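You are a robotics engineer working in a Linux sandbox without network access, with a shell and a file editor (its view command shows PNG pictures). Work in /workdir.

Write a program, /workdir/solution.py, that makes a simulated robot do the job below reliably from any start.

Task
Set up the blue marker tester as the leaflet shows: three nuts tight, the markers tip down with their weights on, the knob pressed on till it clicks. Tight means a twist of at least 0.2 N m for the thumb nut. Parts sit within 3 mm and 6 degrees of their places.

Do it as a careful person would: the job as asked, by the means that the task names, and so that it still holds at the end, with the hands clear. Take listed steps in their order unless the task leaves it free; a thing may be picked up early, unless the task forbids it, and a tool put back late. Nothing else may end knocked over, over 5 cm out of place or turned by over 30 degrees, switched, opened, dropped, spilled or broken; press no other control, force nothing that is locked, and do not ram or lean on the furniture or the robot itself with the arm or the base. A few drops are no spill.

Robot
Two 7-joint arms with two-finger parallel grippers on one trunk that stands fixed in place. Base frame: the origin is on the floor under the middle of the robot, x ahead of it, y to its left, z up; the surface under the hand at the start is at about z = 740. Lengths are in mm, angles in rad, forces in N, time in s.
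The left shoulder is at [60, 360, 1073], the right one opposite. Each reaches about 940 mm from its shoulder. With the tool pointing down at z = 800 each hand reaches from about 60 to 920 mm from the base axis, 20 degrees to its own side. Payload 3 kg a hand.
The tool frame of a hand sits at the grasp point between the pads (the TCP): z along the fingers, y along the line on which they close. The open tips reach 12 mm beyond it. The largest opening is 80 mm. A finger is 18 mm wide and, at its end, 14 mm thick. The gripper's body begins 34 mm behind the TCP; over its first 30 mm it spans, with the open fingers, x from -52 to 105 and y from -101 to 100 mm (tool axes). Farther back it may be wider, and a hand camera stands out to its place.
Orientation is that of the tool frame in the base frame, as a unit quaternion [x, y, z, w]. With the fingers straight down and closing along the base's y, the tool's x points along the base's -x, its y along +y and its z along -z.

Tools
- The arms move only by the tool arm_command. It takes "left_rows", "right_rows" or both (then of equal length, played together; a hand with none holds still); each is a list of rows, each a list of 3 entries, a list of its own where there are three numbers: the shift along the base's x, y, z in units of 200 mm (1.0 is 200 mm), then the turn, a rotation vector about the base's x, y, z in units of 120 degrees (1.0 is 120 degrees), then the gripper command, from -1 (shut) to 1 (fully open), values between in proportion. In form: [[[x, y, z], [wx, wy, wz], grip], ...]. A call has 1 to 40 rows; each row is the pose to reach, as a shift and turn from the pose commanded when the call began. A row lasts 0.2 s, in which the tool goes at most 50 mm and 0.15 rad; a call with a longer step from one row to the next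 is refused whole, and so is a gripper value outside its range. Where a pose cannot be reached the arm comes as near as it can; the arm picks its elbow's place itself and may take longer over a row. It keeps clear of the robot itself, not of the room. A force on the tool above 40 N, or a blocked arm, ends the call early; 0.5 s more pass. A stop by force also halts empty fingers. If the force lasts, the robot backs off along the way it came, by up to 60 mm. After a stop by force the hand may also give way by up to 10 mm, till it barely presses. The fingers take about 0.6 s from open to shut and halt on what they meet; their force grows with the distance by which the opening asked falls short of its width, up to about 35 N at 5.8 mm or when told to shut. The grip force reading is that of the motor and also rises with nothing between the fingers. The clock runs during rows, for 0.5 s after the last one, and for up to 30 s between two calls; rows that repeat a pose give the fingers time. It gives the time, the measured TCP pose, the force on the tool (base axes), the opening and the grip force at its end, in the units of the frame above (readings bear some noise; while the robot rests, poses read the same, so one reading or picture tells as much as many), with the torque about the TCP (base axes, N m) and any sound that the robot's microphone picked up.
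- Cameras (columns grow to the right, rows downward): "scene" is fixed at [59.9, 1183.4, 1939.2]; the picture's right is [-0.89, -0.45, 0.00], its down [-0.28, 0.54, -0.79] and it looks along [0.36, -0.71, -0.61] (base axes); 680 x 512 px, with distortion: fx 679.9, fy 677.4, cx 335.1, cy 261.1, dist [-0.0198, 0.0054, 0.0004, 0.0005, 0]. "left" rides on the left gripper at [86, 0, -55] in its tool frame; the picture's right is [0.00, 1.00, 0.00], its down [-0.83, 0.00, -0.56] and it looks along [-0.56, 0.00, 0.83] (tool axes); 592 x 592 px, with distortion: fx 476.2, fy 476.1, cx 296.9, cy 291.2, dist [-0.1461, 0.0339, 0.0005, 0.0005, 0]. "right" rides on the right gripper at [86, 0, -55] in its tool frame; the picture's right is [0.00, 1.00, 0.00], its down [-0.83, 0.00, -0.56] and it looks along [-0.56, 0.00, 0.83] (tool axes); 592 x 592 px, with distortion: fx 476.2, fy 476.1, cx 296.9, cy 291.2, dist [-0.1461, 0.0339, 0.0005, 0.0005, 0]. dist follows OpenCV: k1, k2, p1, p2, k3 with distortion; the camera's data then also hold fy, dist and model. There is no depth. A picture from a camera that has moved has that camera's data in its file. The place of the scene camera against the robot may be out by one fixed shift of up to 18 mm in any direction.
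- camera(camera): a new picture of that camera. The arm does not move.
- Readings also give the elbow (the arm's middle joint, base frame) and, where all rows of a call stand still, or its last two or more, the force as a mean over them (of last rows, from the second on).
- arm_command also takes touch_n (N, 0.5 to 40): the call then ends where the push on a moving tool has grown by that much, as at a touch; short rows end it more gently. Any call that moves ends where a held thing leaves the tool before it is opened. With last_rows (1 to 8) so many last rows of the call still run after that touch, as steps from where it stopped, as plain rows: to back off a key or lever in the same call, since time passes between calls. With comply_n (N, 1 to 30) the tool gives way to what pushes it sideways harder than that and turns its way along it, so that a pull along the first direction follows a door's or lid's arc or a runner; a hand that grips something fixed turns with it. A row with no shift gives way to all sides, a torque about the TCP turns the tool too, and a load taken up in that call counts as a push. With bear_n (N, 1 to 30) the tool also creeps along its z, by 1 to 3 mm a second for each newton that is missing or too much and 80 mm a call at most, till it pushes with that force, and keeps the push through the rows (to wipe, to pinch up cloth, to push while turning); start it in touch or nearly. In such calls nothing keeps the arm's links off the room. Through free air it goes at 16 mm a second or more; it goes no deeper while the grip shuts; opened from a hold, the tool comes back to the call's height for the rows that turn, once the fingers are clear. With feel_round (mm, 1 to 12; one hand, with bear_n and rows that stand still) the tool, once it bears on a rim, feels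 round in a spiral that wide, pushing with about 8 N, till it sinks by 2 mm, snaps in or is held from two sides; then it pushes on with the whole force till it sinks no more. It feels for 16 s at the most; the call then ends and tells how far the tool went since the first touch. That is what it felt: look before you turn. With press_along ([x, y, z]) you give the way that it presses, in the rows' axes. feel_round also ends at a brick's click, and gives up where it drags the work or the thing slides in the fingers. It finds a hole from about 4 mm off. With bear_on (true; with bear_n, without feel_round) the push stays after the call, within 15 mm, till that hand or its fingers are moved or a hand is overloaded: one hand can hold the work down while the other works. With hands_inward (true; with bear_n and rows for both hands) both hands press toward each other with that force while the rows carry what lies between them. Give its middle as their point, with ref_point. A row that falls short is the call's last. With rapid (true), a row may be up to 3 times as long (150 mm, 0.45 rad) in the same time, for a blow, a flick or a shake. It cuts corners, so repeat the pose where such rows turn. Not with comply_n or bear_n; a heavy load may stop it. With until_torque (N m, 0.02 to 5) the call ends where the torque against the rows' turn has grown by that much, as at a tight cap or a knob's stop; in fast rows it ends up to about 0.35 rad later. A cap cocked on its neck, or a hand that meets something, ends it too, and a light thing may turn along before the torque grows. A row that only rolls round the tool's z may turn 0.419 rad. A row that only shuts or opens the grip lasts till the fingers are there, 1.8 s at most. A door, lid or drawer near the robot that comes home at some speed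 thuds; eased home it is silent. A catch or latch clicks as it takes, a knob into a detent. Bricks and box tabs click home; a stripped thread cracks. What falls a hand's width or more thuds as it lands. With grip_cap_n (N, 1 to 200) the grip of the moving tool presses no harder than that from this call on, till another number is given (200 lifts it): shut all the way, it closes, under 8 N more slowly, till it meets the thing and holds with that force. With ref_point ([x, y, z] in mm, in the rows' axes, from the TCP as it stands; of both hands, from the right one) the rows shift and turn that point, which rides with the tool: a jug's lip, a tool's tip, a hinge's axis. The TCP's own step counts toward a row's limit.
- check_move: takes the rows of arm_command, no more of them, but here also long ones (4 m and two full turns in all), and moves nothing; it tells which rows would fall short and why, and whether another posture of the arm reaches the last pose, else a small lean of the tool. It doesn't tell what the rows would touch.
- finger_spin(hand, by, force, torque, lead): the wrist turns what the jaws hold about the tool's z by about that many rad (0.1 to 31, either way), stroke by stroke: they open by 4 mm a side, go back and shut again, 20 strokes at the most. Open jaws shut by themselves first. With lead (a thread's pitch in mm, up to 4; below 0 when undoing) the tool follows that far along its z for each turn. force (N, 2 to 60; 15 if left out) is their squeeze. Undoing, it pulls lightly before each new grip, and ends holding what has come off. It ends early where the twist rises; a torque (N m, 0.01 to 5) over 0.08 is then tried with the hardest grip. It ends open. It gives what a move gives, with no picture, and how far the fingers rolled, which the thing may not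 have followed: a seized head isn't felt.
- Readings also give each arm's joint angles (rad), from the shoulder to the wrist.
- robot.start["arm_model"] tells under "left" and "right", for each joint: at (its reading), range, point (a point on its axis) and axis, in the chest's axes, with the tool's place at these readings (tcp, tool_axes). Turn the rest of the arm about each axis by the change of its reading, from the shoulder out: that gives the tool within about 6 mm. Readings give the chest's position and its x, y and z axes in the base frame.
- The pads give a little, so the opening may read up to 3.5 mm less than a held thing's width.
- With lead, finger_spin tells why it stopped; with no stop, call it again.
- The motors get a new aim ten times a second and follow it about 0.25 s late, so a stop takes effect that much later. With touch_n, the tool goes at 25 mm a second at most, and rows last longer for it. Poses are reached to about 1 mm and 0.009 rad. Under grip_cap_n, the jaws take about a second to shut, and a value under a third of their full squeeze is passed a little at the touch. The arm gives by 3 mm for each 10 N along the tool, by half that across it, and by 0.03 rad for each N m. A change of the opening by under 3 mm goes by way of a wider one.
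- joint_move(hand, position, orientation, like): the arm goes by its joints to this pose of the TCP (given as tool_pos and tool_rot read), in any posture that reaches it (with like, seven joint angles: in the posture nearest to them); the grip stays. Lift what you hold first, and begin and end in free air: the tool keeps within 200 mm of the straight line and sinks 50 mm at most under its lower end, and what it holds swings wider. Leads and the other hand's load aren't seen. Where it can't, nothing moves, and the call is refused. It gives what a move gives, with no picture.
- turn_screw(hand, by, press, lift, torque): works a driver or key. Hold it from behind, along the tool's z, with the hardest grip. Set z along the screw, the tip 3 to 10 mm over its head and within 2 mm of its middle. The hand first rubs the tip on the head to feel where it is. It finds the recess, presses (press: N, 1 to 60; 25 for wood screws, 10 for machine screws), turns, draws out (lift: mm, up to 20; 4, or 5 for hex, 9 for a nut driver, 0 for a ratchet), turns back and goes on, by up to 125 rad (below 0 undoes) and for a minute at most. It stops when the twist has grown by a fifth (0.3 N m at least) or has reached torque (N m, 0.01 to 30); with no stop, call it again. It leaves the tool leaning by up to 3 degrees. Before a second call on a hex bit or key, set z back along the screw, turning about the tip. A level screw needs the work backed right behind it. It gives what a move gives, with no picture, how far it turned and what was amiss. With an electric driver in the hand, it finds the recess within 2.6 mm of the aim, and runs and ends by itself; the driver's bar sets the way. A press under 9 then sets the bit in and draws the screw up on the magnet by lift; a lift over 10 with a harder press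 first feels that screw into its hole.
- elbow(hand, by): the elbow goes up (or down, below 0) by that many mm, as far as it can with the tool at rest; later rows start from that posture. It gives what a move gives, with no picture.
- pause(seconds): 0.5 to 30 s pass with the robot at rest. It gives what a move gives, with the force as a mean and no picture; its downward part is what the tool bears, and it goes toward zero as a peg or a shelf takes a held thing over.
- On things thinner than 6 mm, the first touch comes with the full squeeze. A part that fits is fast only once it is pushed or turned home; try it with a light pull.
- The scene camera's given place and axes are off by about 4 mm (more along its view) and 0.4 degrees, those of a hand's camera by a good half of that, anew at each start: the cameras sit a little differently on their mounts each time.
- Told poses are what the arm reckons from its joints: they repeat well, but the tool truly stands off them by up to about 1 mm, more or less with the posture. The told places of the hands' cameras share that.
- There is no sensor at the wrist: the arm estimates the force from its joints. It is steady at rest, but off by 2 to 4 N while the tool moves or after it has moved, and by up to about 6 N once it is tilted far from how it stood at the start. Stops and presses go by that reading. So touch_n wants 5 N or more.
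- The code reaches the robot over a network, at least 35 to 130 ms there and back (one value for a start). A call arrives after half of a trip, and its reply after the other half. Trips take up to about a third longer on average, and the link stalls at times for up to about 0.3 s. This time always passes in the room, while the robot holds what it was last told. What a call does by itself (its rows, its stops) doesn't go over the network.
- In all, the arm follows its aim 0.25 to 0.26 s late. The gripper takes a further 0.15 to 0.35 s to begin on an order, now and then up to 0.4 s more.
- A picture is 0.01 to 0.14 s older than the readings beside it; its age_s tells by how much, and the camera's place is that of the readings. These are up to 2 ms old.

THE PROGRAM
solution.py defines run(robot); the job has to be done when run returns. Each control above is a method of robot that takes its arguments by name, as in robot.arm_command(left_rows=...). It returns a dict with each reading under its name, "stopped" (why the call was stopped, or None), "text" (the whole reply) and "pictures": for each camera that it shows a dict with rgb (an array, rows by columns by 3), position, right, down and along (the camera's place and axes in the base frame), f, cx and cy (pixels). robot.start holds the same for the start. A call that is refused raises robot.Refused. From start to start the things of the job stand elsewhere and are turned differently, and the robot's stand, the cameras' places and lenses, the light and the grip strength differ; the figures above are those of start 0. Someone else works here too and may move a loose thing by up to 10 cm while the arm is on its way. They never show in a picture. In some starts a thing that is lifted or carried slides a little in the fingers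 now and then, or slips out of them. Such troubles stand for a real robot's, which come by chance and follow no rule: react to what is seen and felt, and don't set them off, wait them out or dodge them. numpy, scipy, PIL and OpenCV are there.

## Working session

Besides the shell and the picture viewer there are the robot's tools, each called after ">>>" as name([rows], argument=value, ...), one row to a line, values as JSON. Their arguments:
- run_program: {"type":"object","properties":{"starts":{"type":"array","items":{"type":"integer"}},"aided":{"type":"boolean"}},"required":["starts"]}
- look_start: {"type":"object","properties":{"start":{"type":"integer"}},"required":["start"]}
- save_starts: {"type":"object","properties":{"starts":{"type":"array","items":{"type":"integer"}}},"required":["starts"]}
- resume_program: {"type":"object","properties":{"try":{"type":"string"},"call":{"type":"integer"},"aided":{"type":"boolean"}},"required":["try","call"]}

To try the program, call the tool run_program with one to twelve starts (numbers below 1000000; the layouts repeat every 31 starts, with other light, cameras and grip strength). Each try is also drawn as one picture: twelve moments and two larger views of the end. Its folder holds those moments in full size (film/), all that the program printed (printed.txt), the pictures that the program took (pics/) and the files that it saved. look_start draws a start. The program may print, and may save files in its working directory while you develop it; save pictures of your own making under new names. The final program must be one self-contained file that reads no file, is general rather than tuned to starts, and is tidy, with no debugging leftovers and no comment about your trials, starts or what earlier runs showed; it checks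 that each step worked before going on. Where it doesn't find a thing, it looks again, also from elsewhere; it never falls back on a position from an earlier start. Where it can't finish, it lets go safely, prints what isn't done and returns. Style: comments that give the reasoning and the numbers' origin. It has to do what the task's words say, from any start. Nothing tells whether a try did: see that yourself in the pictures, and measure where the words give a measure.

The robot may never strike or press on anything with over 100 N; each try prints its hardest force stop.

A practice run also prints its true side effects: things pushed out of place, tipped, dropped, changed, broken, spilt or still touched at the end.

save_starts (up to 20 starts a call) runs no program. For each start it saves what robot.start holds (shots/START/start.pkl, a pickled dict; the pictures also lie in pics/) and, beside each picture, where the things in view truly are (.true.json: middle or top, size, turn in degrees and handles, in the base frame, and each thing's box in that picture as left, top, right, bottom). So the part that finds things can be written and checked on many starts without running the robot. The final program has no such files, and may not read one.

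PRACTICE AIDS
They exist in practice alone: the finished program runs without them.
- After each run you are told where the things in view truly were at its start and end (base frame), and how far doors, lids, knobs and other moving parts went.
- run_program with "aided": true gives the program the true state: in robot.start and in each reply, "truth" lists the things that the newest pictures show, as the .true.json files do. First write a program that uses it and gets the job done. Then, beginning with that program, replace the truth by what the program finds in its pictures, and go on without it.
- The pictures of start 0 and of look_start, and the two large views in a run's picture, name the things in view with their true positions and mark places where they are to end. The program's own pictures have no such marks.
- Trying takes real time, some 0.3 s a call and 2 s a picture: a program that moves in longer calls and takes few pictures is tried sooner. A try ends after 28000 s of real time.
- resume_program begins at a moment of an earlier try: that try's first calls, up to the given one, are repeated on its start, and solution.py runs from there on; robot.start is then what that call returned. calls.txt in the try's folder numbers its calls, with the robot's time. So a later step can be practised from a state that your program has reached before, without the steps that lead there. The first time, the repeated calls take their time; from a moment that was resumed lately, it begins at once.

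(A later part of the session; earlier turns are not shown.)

```bash
cd /workdir; grep -v "refit:" runs/037_start14/log.txt | sed -n '/RAKE/,$p' | cut -c1-230 | sed -n 1,90p
```

```text
[  83.1 c34] PRINT RAKE bush [875.1  50.9 755. ]
[  83.1 c34] TAKE redmarker [769.2  66.5 820. ] T1.4 left price 7.7 pitch 37 at [ 0.  0. 59.] open 30 pick [767.8  66.4 879. ] lean 38 yaw 248 place [767.8  66.4 879. ] lean 38 yaw 248
      . 104.4 c35 l n16  p[770.5, 73.1, 914.6] F[1.3, 0.1, -0.2] T[0.04, 0.24, -0.05] w29.9 g0 e1188  
[ 104.4 c36] picture: #14 (0.0s)
[ 104.4 c36] examine: marker was [769.2  66.5 820. ] T1.4 seen [769.1  66.2 820. ] T1.8 err [1.1 0.2 0. ] trueT1 (0.1s)
      . 106.6 c37 l n7  p[766.6, 66.3, 906.2] F[0.0, 0.2, 0.8] T[0.13, 0.02, -0.09] w29.9 g0 e1184  
      . 107.7 c38 l n2  p[767.4, 65.3, 907.4] F[-0.3, 0.9, 0.2] T[-0.02, -0.05, -0.19] w29.9 g0 e1183  
      . 110.0 c39 l n8 {'touch_n': 8} p[767.4, 65.8, 879.2] F[0.6, 0.2, 1.0] T[0.12, 0.07, -0.03] w29.9 g0 e1170  
      . 111.2 c40 l n1  p[767.3, 65.8, 879.2] F[1.1, 0.6, 0.5] T[0.11, 0.14, -0.09] w15.0 g32 e1173  
      . 112.6 c41 l n4  p[766.8, 66.2, 897.0] F[0.9, 1.4, 0.2] T[0.14, 0.07, -0.16] w14.6 g32 e1181  
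[ 112.6 c41] plan: [875.   50.9 868.7] T143.0 -> [833.7 122.3 868.7] T143.0 part to [835.1 120.2] (0.0s)
      . 117.6 c42 l n21  p[820.1, 117.7, 886.0] F[0.1, 0.4, -1.0] T[0.07, 0.08, -0.01] w14.6 g32 e1226  
[ 117.6 c42]    before: held [-35.5  -0.   47.4] [820.3 117.5 826.8] T0.2
[ 117.6 c43] picture: #15 (0.0s)
[ 117.6 c43] look_past_load: held [-35.6  -0.1  47.2] load [820.1 117.5 826.9] T0.1 err [ 0.1 -0.5 -0.1] trueT0 (0.2s)
[ 117.6 c43] examine: bush was [875.1  50.9 755. ] T0.0 seen [874.5  50.1 755. ] T0.0 err [ 0.5  0.1 -0. ] trueT0 (0.4s)
[ 117.6 c43] plan: [874.5  50.2 868.6] T142.9 -> [833.3 121.7 868.6] T142.9 part to [834.5 119.4] (0.0s)
      . 123.0 c44 l n9  p[874.4, 50.3, 906.6] F[0.9, 0.3, 0.0] T[0.11, 0.02, 0.12] w14.6 g32 e1143  
      . 125.4 c45 l n9 {'touch_n': 8} p[874.5, 50.7, 868.5] F[1.2, 0.5, 0.9] T[0.03, 0.15, -0.03] w14.6 g32 e1121  
      . 129.7 c46 l n18 {'touch_n': 8} p[833.2, 121.7, 869.2] F[1.3, -0.3, -0.1] T[0.32, 0.02, 0.02] w14.6 g32 e1207  
      . 132.3 c47 l n10 {'touch_n': 16} p[834.4, 119.9, 906.8] F[0.3, -0.4, -1.1] T[0.14, 0.03, -0.11] w14.6 g32 e1225  
      . 134.4 c48 l n7  p[799.7, 110.6, 899.6] F[0.2, 0.3, 0.1] T[0.06, -0.11, 0.2] w14.6 g32 e1247  
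[ 134.4 c48]    before: held [-35.6  -0.1  47.2] [799.7 110.4 840.5] T0.1
[ 134.4 c49] picture: #16 (0.0s)
[ 134.4 c49] look_past_load: held [-35.5  -0.1  47.1] load [799.7 110.5 840.6] T0.2 err [-0.3 -0.5  0.6] trueT0 (0.2s)
[ 134.4 c49] examine: bush was [834.5 119.4 755. ] T0.0 seen [835.  118.7 755. ] T0.0 err [ 0.  -0.3 -0. ] trueT0 (0.5s)
[ 134.4 c49]    before: held [-35.5  -0.1  47.1] [799.7 110.5 840.6] T0.2
[ 134.4 c50] picture: #17 (0.0s)
[ 134.4 c50] look_past_load: held [-35.5  -0.1  47. ] load [799.7 110.5 840.7] T0.3 err [-0.3 -0.5 -0.3] trueT0 (0.2s)
      . 140.0 c51 l n18  p[766.9, 65.9, 928.8] F[1.4, -1.0, -0.3] T[0.27, 0.19, 0.12] w14.6 g32 e1191  
      . 143.2 c52 l n13 {'touch_n': 8} p[768.0, 65.9, 878.7] F[-0.2, 0.9, 5.3] T[0.16, 0.18, -0.07] w14.6 g32 e1170  
      . 144.9 c53 l n1  p[768.1, 66.0, 878.7] F[0.9, 0.5, 0.3] T[0.06, 0.1, 0.06] w25.8 g0 e1171  
      . 146.3 c54 l n4  p[767.3, 65.8, 896.0] F[0.3, 0.2, -0.3] T[0.19, 0.1, -0.2] w25.8 g0 e1179  
[ 146.3 c54] ASIDE bush
[ 146.3 c54] TAKE bush [835.  118.7 755. ] T0.0 left price 1.3 pitch -10 at [0.  0.  9.2] open 42 pick [835.  118.7 764.2] lean 10 yaw 7 place [544.  152.  764.2] lean 10 yaw 285
      . 153.9 c55 l n32  p[835.6, 119.2, 832.8] F[-0.3, 0.0, -0.1] T[-0.03, 0.06, 0.03] w41.8 g0 e1143  
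[ 153.9 c56] picture: #18 (0.0s)
[ 153.9 c56] examine: bush was [835.  118.7 755. ] T0.0 seen [835.5 119.2 755. ] T0.0 err [0.5 0.2 0. ] trueT0 (0.3s)
      . 156.3 c57 l n7  p[835.9, 118.6, 792.2] F[0.8, -0.2, 0.4] T[0.05, 0.17, 0.09] w41.8 g0 e1117  
      . 157.3 c58 l n2  p[835.3, 119.5, 792.3] F[0.8, -0.4, -0.3] T[0.14, 0.19, 0.09] w41.8 g0 e1117  
      . 159.6 c59 l n8 {'touch_n': 8} p[835.5, 119.3, 764.6] F[-0.1, 0.1, 1.6] T[-0.01, 0.2, 0.1] w41.8 g0 e1095  
      . 161.3 c60 l n1  p[835.5, 119.3, 764.6] F[0.0, 0.3, 1.6] T[-0.01, 0.2, 0.14] w26.9 g32 e1095  
      . 162.8 c61 l n4  p[835.5, 119.1, 781.9] F[1.3, 0.4, -0.2] T[-0.12, 0.24, -0.19] w25.8 g32 e1109  
      . 168.2 c62 l n24  p[543.8, 152.1, 792.6] F[0.5, -0.3, 0.0] T[0.09, 0.21, 0.06] w25.8 g32 e1316  
      . 169.9 c63 l n9 {'touch_n': 8} p[544.6, 152.1, 781.3] F[0.4, 0.4, 0.3] T[-0.05, 0.04, -0.2] w25.8 g32 e1309 stopped in row 5 (left hand): the force on the tool changed by as much as was asked; the commanded pose now li 
[ 169.9 c63] PRINT Looking again: the place meant for the bush is taken.
[ 169.9 c63]    before: held [ 1.6 -0.   9.5] [544.6 152.  771.7] T0.3
[ 169.9 c64] picture: #19 (0.0s)
[ 169.9 c64] look_past_load: held [ 1.6 -0.   9.5] load [544.6 152.  771.7] T0.3 err [ 0.6 -1.  16.7] trueT0 (0.2s)
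      . 171.3 c65 l n2  p[543.4, 152.8, 792.5] F[-0.2, -0.2, -0.6] T[0.03, 0.14, -0.07] w25.8 g32 e1316  
      . 173.0 c66 l n9 {'touch_n': 8} p[545.3, 151.2, 781.1] F[-0.6, 0.8, 0.2] T[-0.06, 0.12, 0.07] w25.8 g32 e1308 stopped in row 5 (left hand): the force on the tool changed by as much as was asked; the commanded pose now li 
[ 173.0 c66] PRINT Looking again: the place meant for the bush is taken.
[ 173.0 c66]    before: held [ 1.6 -0.   9.5] [545.3 151.1 771.5] T0.1
[ 173.0 c67] picture: #20 (0.0s)
[ 173.0 c67] look_past_load: held [ 1.6 -0.   9.5] load [545.3 151.1 771.5] T0.1 err [ 0.3 -0.9 16.5] trueT0 (0.1s)
      . 174.4 c68 l n2  p[543.0, 152.8, 791.9] F[0.7, -0.1, -0.4] T[0.03, 0.1, -0.16] w25.8 g32 e1316  
      . 176.2 c69 l n9 {'touch_n': 8} p[544.2, 151.6, 781.1] F[1.0, 0.3, -0.5] T[-0.12, 0.37, 0.02] w25.8 g32 e1309 stopped in row 5 (left hand): the force on the tool changed by as much as was asked; the commanded pose now li 
[ 176.2 c69] PRINT Looking again: the place meant for the bush is taken.
[ 176.2 c69]    before: held [ 1.6 -0.   9.5] [544.3 151.6 771.5] T0.5
[ 176.2 c70] picture: #21 (0.0s)
[ 176.2 c70] look_past_load: held [ 1.6 -0.   9.5] load [544.3 151.6 771.5] T0.5 err [ 0.3 -0.4 16.5] trueT0 (0.1s)
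      . 177.5 c71 l n2  p[543.6, 152.0, 792.9] F[1.0, 0.9, -0.9] T[-0.12, 0.17, -0.09] w25.8 g32 e1316  
      . 179.3 c72 l n9 {'touch_n': 8} p[545.1, 151.9, 781.0] F[0.3, 0.3, 1.3] T[0.02, 0.22, -0.2] w25.8 g32 e1308 stopped in row 6 (left hand): the force on the tool changed by as much as was asked; the commanded pose now li 
[ 179.3 c72] PRINT Looking again: the place meant for the bush is taken.
[ 179.3 c72]    before: held [ 1.6 -0.   9.5] [545.1 151.8 771.4] T0.1
[ 179.3 c73] picture: #22 (0.0s)
[ 179.3 c73] look_past_load: held [ 1.6 -0.   9.5] load [545.1 151.8 771.4] T0.1 err [ 1.1 -1.2 16.4] trueT0 (0.1s)
      . 180.6 c74 l n2  p[542.5, 152.3, 792.0] F[0.7, 0.6, -0.8] T[-0.04, 0.16, -0.12] w25.8 g32 e1316  
      . 182.4 c75 l n9 {'touch_n': 8} p[545.2, 152.0, 781.1] F[0.6, -0.2, 0.1] T[-0.09, 0.14, 0.04] w25.8 g32 e1308 stopped in row 6 (left hand): the force on the tool changed by as much as was asked; the commanded pose now li 
[ 182.4 c75] PRINT Looking again: the place meant for the bush is taken.
[ 182.4 c75]    before: held [ 1.6 -0.   9.5] [545.2 151.9 771.5] T0.1
[ 182.4 c76] picture: #23 (0.0s)
[ 182.4 c76] look_past_load: held [ 1.6 -0.   9.5] load [545.2 151.9 771.5] T0.1 err [ 0.2 -1.1 16.5] trueT0 (0.1s)
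      . 183.8 c77 l n2  p[543.4, 152.6, 792.1] F[-0.8, -1.0, -0.1] T[0.13, 0.05, -0.19] w25.8 g32 e1316  
      . 185.6 c78 l n9 {'touch_n': 8} p[544.8, 151.9, 780.8] F[0.8, -0.8, 0.8] T[0.09, 0.16, -0.04] w25.8 g32 e1308 stopped in row 6 (left hand): the force on the tool changed by as much as was asked; the commanded pose now li 
[ 185.6 c78] PRINT Looking again: the place meant for the bush is taken.
[ 185.6 c78]    before: held [ 1.6 -0.   9.5] [544.8 151.8 771.2] T0.1
[ 185.6 c79] picture: #24 (0.0s)
[ 185.6 c79] look_past_load: held [ 1.6 -0.   9.5] load [544.8 151.8 771.2] T0.1 err [ 0.8 -1.2 16.2] trueT0 (0.2s)
      . 187.0 c80 l n2  p[543.0, 152.2, 792.8] F[0.5, -0.3, 0.6] T[0.0, 0.04, -0.1] w25.8 g33 e1316  
      . 188.7 c81 l n9 {'touch_n': 8} p[545.0, 151.4, 781.0] F[0.2, -0.1, 0.7] T[-0.07, 0.26, 0.15] w25.8 g32 e1308 stopped in row 6 (left hand): the force on the tool changed by as much as was asked; the commanded pose now li 
[ 188.7 c81]    before: held [ 1.6 -0.   9.5] [545.  151.3 771.4] T0.1
[ 188.7 c82] picture: #25 (0.0s)
[ 188.7 c82] look_past_load: held [ 1.6 -0.   9.5] load [545.  151.3 771.4] T0.1 err [ 1.  -0.7 16.4] trueT0 (0.1s)
      . 190.1 c83 l n2  p[543.4, 152.6, 792.7] F[0.6, 0.0, -0.1] T[0.17, 0.28, 0.01] w25.8 g32 e1316  
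      . 191.8 c84 l n9 {'touch_n': 8} p[544.0, 152.2, 780.9] F[0.5, -0.5, 0.5] T[0.14, 0.27, 0.02] w25.8 g32 e1308 stopped in row 5 (left hand): the force on the tool changed by as much as was asked; the commanded pose now li 
      . 192.9 c85 l n10 {'touch_n': 8} p[544.3, 152.0, 780.8] F[0.2, 0.3, 0.9] T[-0.01, 0.28, -0.05] w25.8 g32 e1308 stopped in row 2 (left hand): the force on the tool changed by as much as was asked; the commanded pose now li 
      . 194.1 c86 l n1  p[543.6, 151.6, 781.0] F[0.4, -0.4, -0.1] T[0.07, 0.25, -0.02] w36.7 g0 e1309  
      . 195.6 c87 l n4  p[543.5, 151.8, 800.4] F[1.1, -0.5, -1.8] T[0.09, 0.24, -0.28] w36.7 g0 e1321  
      . 200.2 c88 l n20  p[400.2, 480.0, 1060.1] F[0.8, -0.8, -0.2] T[0.1, 0.16, 0.01] w36.7 g0 e1378  
```

```bash
cd /workdir; ls; wc -l src/*; wc -l /tmp/mc.txt; grep -c . /tmp/mc.txt; grep 'FAIL\|STUCK\|\[X' /tmp/mc.txt | cut -c1-300 | head -30; ps aux | grep hmc | head
```

```text
bak
big.pkl
build.sh
collect.py
dev.py
dv.py
foot.py
lib0.py
lib1.py
mounts0.pkl
pics
runs
shots
solution.py
src
start0
tab.py
v
worlds.pkl
   192 src/s1_shapes.py
   203 src/s2_vision.py
   172 src/s3_kit.py
   148 src/s4_world.py
   221 src/s5_search.py
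   469 src/s6_plan.py
   214 src/s7_arm.py
   274 src/s8_scene.py
   384 src/s9_job.py
  2277 total
68 /tmp/mc.txt
68
13: Rbush:r0/0 Rnut:r0/0 Rbar:l0/3 Rmarker:r-55/15 Rbush:r42/16 <bush [897. 116.] l37/8 0s 862,136@37 2s> Rbush:l-15/6 |77s| MOVE knob [ 805. -253.]>[ 757. -269.] Rdisc:r0/2 Rdisc:r0/2 Rdisc:r0/2 Rdisc:r0/2 Rdisc:r0/2 Rdisc:r0/2 Rdisc:r0/2 Rdisc:r0/2 Rdisc:r0/2 Rdisc:r0/2 Rdisc:r0/2 Rdisc:r0/2 Rdisc
agent     9133  0.0  0.0   4320  2620 ?        S    05:56   0:00 grep hmc
```

```bash
cd /workdir; cat src/s9_job.py
```

```text
# ---------------------------------------------------------------- the job

# The survey: where the left and the right camera go, from the tester's middle, and the hands' yaw and
# pitch. From 400 mm over the mat each place is seen twice or more; the last two stops look straight
# down into the gap behind the tester.
SURVEY = (((-270, 400), (-270, 20), 0, 18), ((-270, 200), (-270, -200), 0, 18),
          ((-90, 170), (-70, -220), 0, 15), ((-70, 400), (-90, 20), 0, 15),
          ((110, 380), (110, 20), 180, 34), ((110, 170), (110, -190), 180, 34))
SURVEY_SHIFTS = (0, 0), (-25, -50), (20, 50), (-40, 20), (10, -90)  # so that no survey repeats the last
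HOVER = 18      # mm over a mouth from which the camera sees past the held part
TIGHT = 0.2     # N m, as the task asks
NEARLY_OFF = 2.7  # mm: the 3 that are allowed, less what the pictures may err
MOST_FAILURES = 6  # of one step


class Job:
    def __init__(self, robot):
        self.hands, self.scene, self.steps = Hands(robot), Scene(), leaflet()
        self.surveys, self.exact = 0, False

    @property
    def undone(self):
        return [step for step in self.steps if not step.thing]

    def work(self):
        """Whatever goes wrong, the answer is the same: empty the hands, look at everything again, go on."""
        while self.undone and self.undone[0].failures < MOST_FAILURES:
            try:
                self.empty_hands()
                self.survey()
                for thing in self.scene.urgent(self.undone):
                    self.get_out(thing)
                for step in self.undone:
                    self.perform(step)
                self.exact = self.inspect()
            except Trouble as trouble:
                print(f'Looking again: {trouble}.')
                for step in self.undone[:1]:
                    step.failures += 1

    def empty_hands(self):
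        """Sets down what is held, and lifts both hands clear."""
        for arm in self.hands.arms.values():
            if arm.thing:
                arm.look_past_load()
                self.set_down(arm, self.scene.parking_place(arm))
            elif not arm.opening:
                arm.let_go()
            arm.park(self.scene.room())

    def finish(self):
        """Leaves the hands empty and clear. What can't be taken to a bare place is lowered where it is."""
        for attempt in range(4):
            with contextlib.suppress(Trouble):
                for arm in self.hands.arms.values():
                    if arm.thing and attempt > 1:
                        arm.feel(arm.pose, arm.pose.at_height(TABLE))
                        arm.let_go()
                return self.empty_hands()

    # ---- looking

    def rough_centre(self):
        """The tester is the one large blue thing in the first pictures."""
        if self.scene.tester:
            return self.scene.tester.pose.p[:2]
        views = [View(picture, Pose(picture['position'], np.array([picture[axis] for axis in ('right', 'down', 'along')]).T),
                      colour_cast([picture])) for picture in self.hands.robot.start['pictures'].values()]
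        return footprint_matches(TESTER, *blue_maps(views), range(-45, 45, 5))[0].p[:2]

    def survey(self):
        centre = self.rough_centre() + SURVEY_SHIFTS[self.surveys % len(SURVEY_SHIFTS)]
        self.surveys += 1
        shots = {arm: [] for arm in self.hands.arms.values()}
        for *places, yaw, pitch in SURVEY:
            paths = {arm: arm.leg(arm.pose, looking_from(arm.side, np.r_[centre + at, TABLE + 400], yaw, pitch), opening=80)
                     for arm, at in zip(shots, places)}
            stop = self.hands.drive({arm: rows + rows[-1:] * 2 for arm, rows in paths.items()})
            if stop:
                raise Trouble(f'an arm met something: {stop}')
            for arm in shots:
                shots[arm].append(arm.picture())
        for arm in shots:
            if not arm.mount:
                pictures = [picture for picture, _, _ in shots[arm]]
                arm.mount, arm.cast = true_mount(pictures[:3], arm.width)[0], colour_cast(pictures)
        self.scene.take_stock([arm.view(*shot) for arm in shots for shot in shots[arm]])

    def examine(self, arm, thing, tool, opening=None, reach=9):
        """Looks at a thing from close by, and gives its pose or None. If it isn't as expected, or
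        leans on something, a second picture from another side decides."""
        scene, views = self.scene.less(arm.thing), []
        room, relief = scene.room(), scene.relief(thing)
        top = thing.pose.p + max(thing.skin(4)[:, 2].max() - thing.pose.p[2] - 20, 0) * UP
        while len(views) < 2:
            arm.travel(room, vantage(room, relief, arm.side, tool, opening or arm.width, top, views, arm.bulk), opening)
            views.append(arm.look_past_load() if arm.thing else arm.look())
            seen = scene.find_again(thing, views, reach)
            if seen and agree(thing.kind, seen, thing.pose, 4) and not leans(seen):
                break
        return seen

    def follow(self, arm, thing, tool, reach=9):
        """Notes where a thing that was just moved has come to."""
        seen = self.examine(arm, thing, tool, reach=reach)
        if not seen:
            raise self.lose(thing)
        thing.pose = seen

    def lose(self, thing):
        self.scene.things.remove(thing)
        self.scene.ghosts.append(thing)
        return Trouble(f'the {thing.kind.name} is not where it was')

    def gauge(self):
        """Looks at the markers from three sides, from so low that their tips show under the bar. Each view
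        is trued to the tester."""
        scene, centre = self.scene, self.scene.tester.pose([*GUIDES[1], 70])
        room, views = scene.room(), []
        arm = self.hands.use(nearer_side(centre), room)
        for yaw, back in (180, 150), (35, 170), (-35, 170):
            pose = looking_from(arm.side, centre + about_z(yaw) @ [-back, 0, 165], yaw, -14)
            if room.sinking(arm.side, pose.p[None], pose.R[None], 80, 80)[0, 2] <= 0:
                arm.travel(room, pose, 80)
                views.append(arm.look())
                views[-1].camera = scene.drift(views[-1]).inverse() @ views[-1].camera
        unseen = scene.gauge(views)
        for step in self.steps[-3:]:
            if step.thing in unseen:
                step.undo()
                raise Trouble(f'{step.title} is not on its marker')

    def inspect(self):
        """The plays of bar, bush and marker add up at the weights, and if these sit right, so does all
        that is under them. One that is nearly 3 mm off is set anew. Tells whether all are within that."""
        for tries_left in range(6, -1, -1):
            self.gauge()
            offs = {step: np.linalg.norm(step.thing.pose.p - self.scene.goal(step).p) for step in self.steps[-3:]}
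            astray = [step for step, off in offs.items() if off > NEARLY_OFF]
            if not astray or not tries_left:
                return max(offs.values()) < 3
            for step in astray:
                step.undo()
                self.perform(step, anew=True)

    # ---- moving parts

    def take(self, thing, plan):
        """Grips a thing and gives the arm; gives None if it lies otherwise than the plan has it."""
        scene, kind = self.scene, thing.kind
        arm = self.hands.use(plan.side, scene.room())
        seen = self.examine(arm, thing, plan.pick, plan.opening)
        if not seen:
            # A part that a new survey has found again at a doubtful place is tried by touch.
            if not haunted(scene.ghosts, kind, thing.pose):
                raise self.lose(thing)
            seen = thing.pose
        moved, same = change(kind, thing.pose, seen), agree(kind, seen, thing.pose, 6)
        thing.pose, pick, room = seen, moved @ plan.pick, scene.room(thing)
        if not same or room.sinking(arm.side, pick.p[None], pick.R[None], kind.width, plan.opening)[0, 0] > 0.5:
            return None
        barred, thing.barred = thing.barred, (*thing.barred, (plan.side, plan.grasp.pitch))
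        arm.travel(scene.room(), pick.shifted(18 * approach(pick.R) + 10 * UP), plan.opening)
        if arm.land(room, pick) > 3:
            raise Trouble(f'the fingers met something at the {kind.name}')
        arm.set_fingers(0)
        if not arm.grips(kind):
            raise self.lose(thing)
        # The pads centre the part between them and square it up.
        arm.thing, arm.grasp, arm.source, thing.barred = thing, plan.grasp, moved @ plan.source, barred
        arm.held = Pose(arm.pose.inverse()(seen.p) * [1, 0, 1], plan.grasp.tool.R.T)
        arm.move(arm.pose.shifted(18 * approach(pick.R)), 8)
        return arm

    def set_down(self, arm, target):
        thing = arm.thing
        if arm.land(self.scene.room(thing), arm.carrying(target), beyond=3) > 12:
            raise Trouble(f'the place meant for the {thing.kind.name} is taken')
        thing.pose = target if target is arm.source else at_rest(thing.kind, arm.load)
        thing.lodged, thing.barred = False, ()
        arm.let_go()

    def set_aside(self, thing, plan):
        if arm := self.take(thing, plan):
            self.set_down(arm, plan.target)
            thing.moves += 1
            self.follow(arm, thing, arm.pose.shifted(-20 * UP))

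    def rake(self, thing, marker, plan):
        """Draws a part out with a marker, stroke by stroke, till a hand can get at it with room to spare."""
        arm = self.take(marker, plan)
        if not arm:
            return
        scene, lender = self.scene.less(marker), next((step for step in self.steps if step.thing is marker), None)
        if lender:
            lender.undo()
        rake = functools.partial(Rake, scene.relief(thing), arm.side)
        stroke = rake(arm.held, thing).plan()
        for _ in range(20):
            if not stroke:
                break
            self.follow(arm, thing, stroke[1].shifted(40 * UP), reach=24)
            aside, task = self.scene.plan_aside(thing), rake(arm.held, thing)
            stroke = None if aside and (aside.picking < 7 or task.arrived) else task.plan()
            if stroke:
                start, end, place = stroke
                arm.travel(scene.room(), start.shifted(38 * UP))
                if not arm.feel(arm.pose, start):
                    arm.feel(start, end)
                    thing.pose, thing.barred = at_rest(thing.kind, Pose([*place, 0], thing.pose.R)), ()
                # Backing off first keeps the marker from dragging the part up with it.
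                back = arm.pose.shifted(2 * unit(start.p - end.p))
                arm.feel(arm.pose, back, back.shifted(38 * UP), force=2 * TOUCH)
        arm.look_past_load()
        if lender:
            self.insert(arm, lender, arm.source)
            self.perform(lender)
        else:
            self.set_down(arm, arm.source)

    def make_way(self, thing):
        """Sets aside the thing or the next one that is in its way. Raking is better than laying markers down.
        If all of these are fitted, one that bears no weight yet is borrowed."""
        found = self.scene.next_aside(thing)
        markers = self.scene.loose(MARKER) or [
            step.thing for step, load in zip(self.steps[-6:-3], self.steps[-3:]) if step.thing and not load.thing]
        if (not found or found[0].kind is MARKER or len(thing.barred) > 1) and (tool := self.scene.choose_rake(thing, markers)):
            self.rake(thing, *tool)
        elif found:
            self.set_aside(*found)
        else:
            thing.barred = ()
            raise Trouble(f'no way to get at the {thing.kind.name}')

    def get_out(self, thing):
        moves = thing.moves
        for _ in range(10):
            if thing.moves == moves:
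                self.make_way(thing)

    def fetch(self, step):
        """Gets the step's part into a hand, in a grasp with which it can be fitted."""
        for _ in range(14):
            thing, plan = self.scene.choose(step)
            if not thing:
                raise Trouble(f'no {step.kind.name} is to be seen')
            if not plan:
                self.make_way(thing)
            elif arm := self.take(thing, plan):
                return arm, plan
        raise Trouble(f'no grasp suits the {step.kind.name}')

    # ---- fitting parts

    def perform(self, step, anew=False):
        if step is self.steps[-3] and not anew:
            self.gauge()
        thing = None if anew else next(self.parts_for_goal(step), None)
        if not thing:
            arm, plan = self.fetch(step)
            thing = arm.thing
            self.insert(arm, step, plan.target)
        if step.kind is NUT:
            self.check(self.tighten(step, thing), step, thing, 0)
        if step.kind is not WEIGHT:
            thing.pose = self.scene.goal(step)
        thing.fitted, step.thing = True, thing
        print(f'Fitted {step.title}.')

    def parts_for_goal(self, step):
        """After trouble, the part may be at its place already."""
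        for thing in self.scene.parts_for(step):
            off = thing.pose.p - self.scene.goal(step).p
            if np.hypot(*off[:2]) < 5 and -3 < off[2] < step.left_over + 2.5 and (self.hands.clicked or step.kind is not KNOB):
                yield thing

    def aim(self, arm, step, room):
        """From the hover, gives the tool poses that have the part upright at the mouth and at the goal."""
        for _ in range(3):
            goal, mouth = self.scene.sight(step, arm.look_past_load(), arm.thing)
            upright = change(step.kind, arm.load, goal) @ arm.load
            entry = arm.carrying(Pose(mouth - step.kind.bottom * UP, upright.R))
            length, angle = sweep(arm.side, arm.pose, entry.shifted(HOVER * UP))
            if length < 5 and angle < 0.05:
                break
            arm.travel(room, entry.shifted(HOVER * UP))
        return entry, arm.carrying(upright).shifted(step.left_over * UP)

    def insert(self, arm, step, target):
        """Lowers the part by touch. Once it is 5 mm in, it is steered to its place on the tester: parts with
        play would else add their errors up. If it stops short, the hand feels round for the way in."""
        thing, room = arm.thing, self.scene.room(arm.thing)
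        arm.travel(room, arm.carrying(target).shifted((step.depth - step.left_over + HOVER) * UP))
        for attempt in range(3):
            entry, home = self.aim(arm, step, room)
            thing.pose, thing.lodged = self.scene.goal(step).shifted(step.left_over * UP), True
            arm.move(entry.shifted(4 * UP), 8)
            inside = entry.shifted(-min(5, step.depth - step.left_over) * UP)
            if inside.p[2] < home.p[2] + 8:
                arm.feel(arm.pose, inside, home, home.shifted(-4 * UP), force=TOUCH + 6 * (step.kind is KNOB))
            elif not arm.feel(arm.pose, inside, home.shifted(3 * UP)):
                # Each call starts from the measured pose, so each halt takes out the arm's error.
                for shift in self.levering(step) if step.kind is WEIGHT else [-4 * UP]:
                    arm.feel(arm.pose, home.shifted(shift))
            if self.short(arm, step, home) and attempt:
                arm.play([(arm.pose, 0)] * 2, bear_n=12 + 10 * (step.kind is KNOB), feel_round=4, press_along=[0, 0, -1])
                arm.feel(arm.pose, arm.pose.at_height(home.p[2] - 4))
            if not self.short(arm, step, home):
                arm.let_go()
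                return self.check(arm, step, thing, step.left_over)
            arm.move(entry.shifted(HOVER * UP), 8)
        raise Trouble(f"{step.title} doesn't go home")

    def levering(self, step):
        """Where a weight goes from its place, just above its seat, so that its marker ends up leaning least
        far. It levers the tip 0.9 mm off the guide, toward the side on which the bar's own play leaves room.
        Then it tips the marker to that same side, far enough to take the bush along."""
        goal = self.scene.goal(step).p
        bar = next(other.thing for other in self.steps if other.kind is BAR)
        marker = next(other.thing for other in self.steps if other.kind is MARKER and other.at == step.at)
        guide = (bar.pose([0, step.at[1], 0]) - goal) * [1, 1, 0]
        tip = (marker.pose(MARKER.bottom * UP) - goal) * [1, 1, 0] - guide
        side = unit(tip - 2 * guide)
        lever = -LEAN * unit(0.9 * side - tip) - LEVER * 0.9 * side
        return [guide + shift + 1.2 * UP for shift in (0, lever, 0, (LEAN - 0.25) * side)]

    def short(self, arm, step, home):
        if step.kind is KNOB:
            return not self.hands.clicked
        return arm.pose.p[2] - home.p[2] > (1.8 if step.kind is NUT else 3)

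    def check(self, arm, step, thing, height):
        """Looks whether the part, now let go, sits where it should."""
        goal = thing.pose = self.scene.goal(step).shifted(height * UP)
        self.follow(arm, thing, arm.pose.shifted(-20 * UP))
        if not agree(step.kind, thing.pose, goal, 7 if step.kind is WEIGHT else 4, 6):
            raise Trouble(f"{step.title} doesn't sit right")

    def tighten(self, step, nut):
        """Turns a nut down stroke by stroke, within the angle in which the hand has room."""
        side, start, degrees = plan_strokes(self.scene.room(nut), self.scene.goal(step))
        if not degrees:
            raise Trouble(f'no room to turn {step.title}')
        arm, wide = self.hands.use(side, self.scene.room()), NUT.width + RELEASE
        seen = self.examine(arm, nut, start, wide)
        if not seen:
            raise self.lose(nut)
        start = start.shifted((seen.p - self.scene.goal(step).p) * [1, 1, 0])
        arm.travel(self.scene.room(), start.shifted(28 * UP), wide)
        if arm.land(self.scene.room(nut), start) > 3:
            raise Trouble(f'the fingers met something at {step.title}')
        arm.set_fingers(0)
        if not arm.grips(NUT):
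            raise Trouble(f'{step.title} is not on its thread')
        # All but the last tenth of a turn of the thread runs free.
        stroke, free = np.radians(degrees), 2 * np.pi * (step.left_over / PITCH - 0.1)
        if seen.p[2] > self.scene.goal(step).p[2] + step.left_over / 2:
            strokes = int(free / stroke) + 1
            arm.run_down(free / strokes, strokes)
        # The torque that is asked must be met twice, since one reading may be wrong. Two more strokes
        # then add a margin, as far as the pads hold.
        met = 0
        for _ in range(int(free / min(stroke, np.pi / 2)) + 4):
            met += arm.twist(min(stroke, np.pi / 2), TIGHT)
            if met == 2:
                for _ in range(2):
                    arm.twist(min(stroke, 1.1), TIGHT + 0.15)
                arm.let_go()
                return arm
        raise Trouble(f"{step.title} doesn't get tight")


def run(robot):
    job = Job(robot)
    try:
        job.work()
    finally:
        job.finish()
        if job.undone:
            print('Not done: ' + ', '.join(step.title for step in job.undone) + '.')
        else:
            print('The tester is set up.' if job.exact else 'All is fitted, but a weight may be over 3 mm off its place.')
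```

```bash
cd /workdir; cat src/s8_scene.py
```

```text
# ---------------------------------------------------------------- the scene

MOVABLE = MARKER, PILLAR, DISC, BAR, *SMALL_KINDS  # those that are the most trouble to move come first
DEAR = 14  # the price of a move above which it is better to set the part down elsewhere first


class Scene:
    """What is known about the things on the table, and what can be done with them."""

    def __init__(self):
        self.things, self.ghosts, self.ground, self.tester = [], [], BARE_TABLE, None

    def without(self, *gone):
        return [thing for thing in self.things if thing not in gone]

    def less(self, *gone):
        """The scene as it would be without some things."""
        other = copy.copy(self)
        other.things = self.without(*gone)
        return other

    def relief(self, *gone):
        return Relief(self.ground, self.without(*gone))

    def room(self, *gone):
        return Room(self.relief(*gone))

    def loose(self, *kinds):
        return [thing for thing in self.things if thing.kind in kinds and not thing.fitted]

    def missing(self, *kinds):
        return [kind for kind in kinds for _ in range(kind.count - sum(thing.kind is kind for thing in self.things))]

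    def goal(self, step):
        return self.tester.pose @ Pose([*step.at, step.seat])

    # ---- seeing

    def take_stock(self, views):
        """Keeps what still lies where it lay, and looks for the rest: the large things by their
        footprints, pillars and markers on the board, and then all that is left anywhere."""
        first = not self.tester
        if first:
            self.tester = Thing(TESTER, find_flat(TESTER, views, *blue_maps(views), range(-45, 45, 5))[0], fitted=True)
            self.things = [self.tester]
        else:
            steady(views, [self.tester, *self.loose(BOARD)], self.relief())
        for thing in self.loose(BOARD, *MOVABLE):
            pose = self.find_again(thing, views)
            if not pose:
                self.things.remove(thing)
            elif not agree(thing.kind, pose, thing.pose, 2):
                thing.pose = pose
        covered, bare = mat_maps(views)
        for kind in self.missing(BOARD, DISC, BAR):
            self.find_large(kind, views, covered, bare)
        if first:
            steady(views, self.things, self.relief())
            for thing in self.things:
                thing.pose = fit(thing.kind.shape, thing.pose, views, FLAT, cover=self.relief(thing))[0]
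            self.ground = foreign_ground(covered, bare, self.relief(), self.tester.pose)
        self.find_racked(views)
        self.things += find_parts(views, self.things, self.ground, self.missing(*SMALL_KINDS, PILLAR, MARKER), self.ghosts)
        self.name_colours(views)

    def find_large(self, kind, views, covered, bare):
        known = self.relief()
        free = known.heights == TABLE
        yaws = {BOARD: range(-180, 180, 4), DISC: [0], BAR: range(0, 180, 4)}[kind]
        pose, score = find_flat(kind, views, covered * free, np.maximum(bare, 0.7 * ~free).astype(np.float32), yaws, known)
        if score > SEEN:
            self.things.append(Thing(kind, pose))

    def find_racked(self, views):
        for board in self.loose(BOARD):
            places = [Thing(PILLAR, board.pose @ Pose([*at, 35])) for at in PILLAR_PEGS]
            places += [Thing(MARKER, board.pose @ Pose([*at, 70])) for at in RACK_HOLES]
            vacant = [thing for thing in places if all(
                np.linalg.norm(thing.pose.p - other.pose.p) > 14 for other in self.loose(thing.kind))]
            for thing, (pose, score) in sorted(((thing, self.refit(thing, views)) for thing in vacant), key=lambda entry: -entry[1][1]):
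                if score > SEEN and self.missing(thing.kind):
                    self.things.append(Thing(thing.kind, pose))

    def name_colours(self, views):
        """There is one marker of each colour; those without a name get the names that suit them best."""
        markers = [marker for marker in self.loose(MARKER) if not marker.colour]
        shares = [colour_shares(views, marker.pose, self.relief(marker)) for marker in markers]
        names = itertools.permutations({'black', 'blue', 'red'} - {thing.colour for thing in self.things}, len(markers))
        for marker, name in zip(markers, max(names, key=lambda order: sum(map(dict.get, shares, order)))):
            marker.colour = name

    def refit(self, thing, views):
        """The fit of a thing from the pose that it should have, and its score."""
        kind, cover = thing.kind, self.relief(thing)
        if thing.lodged:
            doubt = [3, 3, 0.2, 2, 2, 0] if kind is WEIGHT else [1, 1, 3, 2, 2, 0.5]
        else:
            doubt = [3, 3, 0, *[2 * (kind in (PILLAR, MARKER) and thing.pose.tilt < 20)] * 2, 3]
        # Of a tall part the upper end is what shows, and what matters.
        focus = thing.pose([0, 0, max(kind.top - 20, 0) * (thing.pose.tilt < 20) * kind.turned])
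        near = best_views(views, focus, cover) if len(views) > 2 and kind.turned else views
        density = 1.4 if len(views) > 2 else 2.2
        return fit(kind.shape, thing.pose, [view.closer(thing.pose.p, kind.size + 20, density) for view in near],
                   doubt, (12, *WIDE), cover)

    def find_again(self, thing, views, reach=9):
        """Where the views show a thing that was known before, or None if it isn't there."""
        if thing.lodged or thing.kind.size > 30:
            pose, score = self.refit(thing, views)
            return pose if score > SEEN else None
        site = Site(views, thing.pose.p, self.without(thing), self.relief(thing), thing.kind.size + 13 + reach)
        worth, pose = site.identify(thing.kind, reach, thing.pose) if site.views else (0, None)
        return pose if worth > LIKELY else None

    def drift(self, view, *gone):
        """The arm's reckoning is off by up to 1 mm, by its posture. This gives the shift from the map to
        where the tester and the parts that sit snugly on it are for the arm as it stands."""
        anchors = [thing for thing in self.things if thing.fitted and thing.kind in (TESTER, KNOB, DISC, NUT, PILLAR)]
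        centre = self.tester.pose.p
        return fit(Group(anchors, centre), Pose(centre), [view], [1.2, 1.2, 0.5, 0, 0, 0.2], (12, *WIDE),
                   self.relief(*gone))[0] @ Pose(-centre)

    def sight(self, step, view, held):
        """A step's goal, and the middle of the mouth that leads to it, as this view shows them."""
        drift = self.drift(view, held)
        mouth = self.tester.pose([*step.at, step.mouth])
        mate = min((thing for thing in self.things if thing.fitted and thing.kind is step.mate),
                   key=lambda thing: np.linalg.norm(thing.pose.p - mouth))
        play = 2 if step.mate is MARKER else 0.8
        seen = fit(mate.kind.shape, drift @ mate.pose, [view.closer(drift(mouth), 24, 2.5)], [play, play, 0.2, 0, 0, 0],
                   WIDE, self.relief(mate, held))[0]
        mouth = seen(mate.kind.top * UP if mate.kind.turned else mate.pose.inverse()(mouth))
        goal = drift @ self.goal(step)
        # What sits in or on a part with play is set at its place on the tester all the same.
        return goal.shifted((mouth - goal.p) * [1, 1, 0] * (step.mate is TESTER)), mouth

    def gauge(self, views):
        """Finds where bar, markers and weights stand within their play. Gives those that aren't seen."""
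        doubts = {BAR: [0.6, 0.6, 0.2, 0, 0, 0.3], MARKER: [2, 2, 0.2, 2, 2, 0], WEIGHT: [3, 3, 0.3, 2, 2, 0]}
        fitted, unseen = [thing for thing in self.things if thing.fitted and thing is not self.tester], []
        for kind, doubt in doubts.items():
            for thing in (thing for thing in fitted if thing.kind is kind):
                near = [view.closer(thing.pose.p, kind.size + 20, 2.2) for view in views]
                pose, score = fit(kind.shape, thing.pose, near, doubt, (12, *WIDE), Group(set(fitted) - {thing}))
                if score > SEEN:
                    thing.pose = pose
                else:
                    unseen.append(thing)
        return unseen

    # ---- planning

    def parts_for(self, step):
        """Those nearest to the tester come first, since it grows round them."""
        return sorted((thing for thing in self.loose(step.kind) if thing.colour == step.colour),
                      key=lambda thing: np.linalg.norm((thing.pose.p - self.tester.pose.p)[:2]))

    def riders(self, thing):
        """The parts that lie or lean on a thing."""
        top = grown(Relief(BARE_TABLE, [thing]).heights, 1.5)
        found = []
        for other in self.loose(*MOVABLE):
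            points = other.skin()
            below = top[cell_of(points)]
            aloft = leans(other.pose) or points[:, 2].min() > TABLE + 3
            if aloft and other.pose.p[2] > thing.pose.p[2] - 3 * (not leans(thing.pose)) and other is not thing and np.any(
                    (below > TABLE) & (np.abs(points[:, 2] - below) < 2.5)):
                found.append(other)
        return found

    def choose(self, step):
        """A part for the step and the plan that takes it straight to its place; None for what there isn't."""
        offers = []
        for thing in self.parts_for(step):
            rests = seated_at(step.kind, self.goal(step).shifted(step.left_over * UP), step.depth + 30)
            plan = None if self.riders(thing) else plan_move(self.room(thing), thing, rests)
            if plan and (plan.price < DEAR or thing.moves):
                return thing, plan
            aside = self.plan_aside(thing)
            if plan and not (aside and aside.price + 8 < plan.price):
                offers.append((plan.price, thing, plan))
            else:
                offers.append((aside.price + 8 if aside else 99, thing, None))
        return min(offers, key=lambda offer: offer[0])[1:] if offers else (None, None)

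    def plan_aside(self, thing, *gone):
        """The plan that sets a thing down on a bare place, were those others gone."""
        if any(rider not in gone for rider in self.riders(thing)):
            return None
        room = self.room(thing, *gone)
        return plan_move(room, thing, self.rests(room, thing))

    def rests(self, room, thing):
        goal = self.tester.pose.p
        return on_table(room, thing, free_spots(self.relief(thing), thing.kind, thing.pose.p, goal), goal)

    def parking_place(self, arm):
        """Where a hand can best set down what it holds. An upright marker can only go back to its rack."""
        kind, room, bound, best = arm.thing.kind, self.room(arm.thing), 99, arm.source
        for extra, ps, Rs, rise in self.rests(room, arm.thing)(arm.grasp) if kind is not MARKER or best.tilt > 20 else ():
            bound, place, _ = room.cheapest(arm.side, ps, Rs, extra + posture_prices(arm.side, ps, Rs, rise),
                                            kind.width, [kind.width + RELEASE], bound)
            best = place @ arm.grasp.tool.inverse() if place else best
        return best

    def neighbours(self, thing):
        return [other for kind in MOVABLE for other in self.loose(kind) if other is not thing
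                and np.linalg.norm(other.pose.p - thing.pose.p) < other.kind.size + 130]

    def next_aside(self, thing, waiting=()):
        """What has to be set aside next so that this thing can be, with its plan; None if there is no way."""
        plan = self.plan_aside(thing)
        if plan and plan.price < 2 * DEAR:
            return thing, plan
        gone = [other for other in self.neighbours(thing) if other not in waiting]
        freest = self.plan_aside(thing, *gone) if len(waiting) < 3 else None
        for other in list(gone) if freest else ():
            trial = self.plan_aside(thing, *(rest for rest in gone if rest is not other))
            if trial and trial.price < max(1.5 * DEAR, freest.price + 4):
                gone.remove(other)
        for other in gone[::-1] if freest else ():
            found = self.next_aside(other, (*waiting, thing))
            if found:
                return found
        return (thing, plan) if plan else None

    def choose_rake(self, thing, markers):
        """One of the markers and the plan to take it, such that it can rake this thing out; None if there is no way.
        The hand leans outward for reach, with its camera on top."""
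        if thing.kind not in SMALL_KINDS or self.riders(thing):
            return None
        sides = sorted(SIDES, key=lambda side: side != nearer_side(thing.pose.p))
        markers = sorted(markers, key=lambda marker: np.linalg.norm(marker.pose.p - thing.pose.p))
        for side, pitch, marker in itertools.product(sides, (37, 20), markers):
            stay = seated_at(MARKER, marker.pose, 60)
            plan = plan_move(self.room(marker), marker,
                             lambda grasp: stay(grasp) * bool(grasp.pitch == pitch and grasp.tool.p[2] > 50), [side])
            if plan and Rake(self.relief(thing, marker), side, plan.grasp.tool.inverse(), thing).plan():
                return marker, plan
        return None

    def urgent(self, steps):
        """Goes through the steps in thought, and gives the parts that had better be set aside at once:
        they won't go straight to their places, and will be harder to get at when they are due."""
        future, found = self, []
        for step in steps:
            thing, plan = future.choose(step)
            if thing and not plan:
                now, then = self.plan_aside(thing), future.plan_aside(thing)
                if not then or now and now.price + 1 < then.price:
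                    found.append(thing)
            future = future.less(thing)
            future.things.append(Thing(step.kind, self.goal(step), fitted=True))
        return found


def leans(pose):
    return abs(pose.tilt - 90 * round(pose.tilt / 90)) > 4


def change(kind, old, new):
    """The least motion that takes a part from one pose to another that looks the same as new."""
    if kind.turned:
        R = swing(old.axis, new.axis * (-1 if kind.two_ended and new.axis @ old.axis < 0 else 1))
    else:
        R = min((new.R @ about_z(a) @ old.R.T for a in (0, 180)), key=lambda R: -np.trace(R))
    return Pose(new.p, R) @ Pose(-old.p)


def agree(kind, one, other, mm, degrees=10):
    return (np.linalg.norm(one.p - other.p) < mm
            and np.degrees(np.linalg.norm(turn_vector(change(kind, one, other).R))) < degrees)
```

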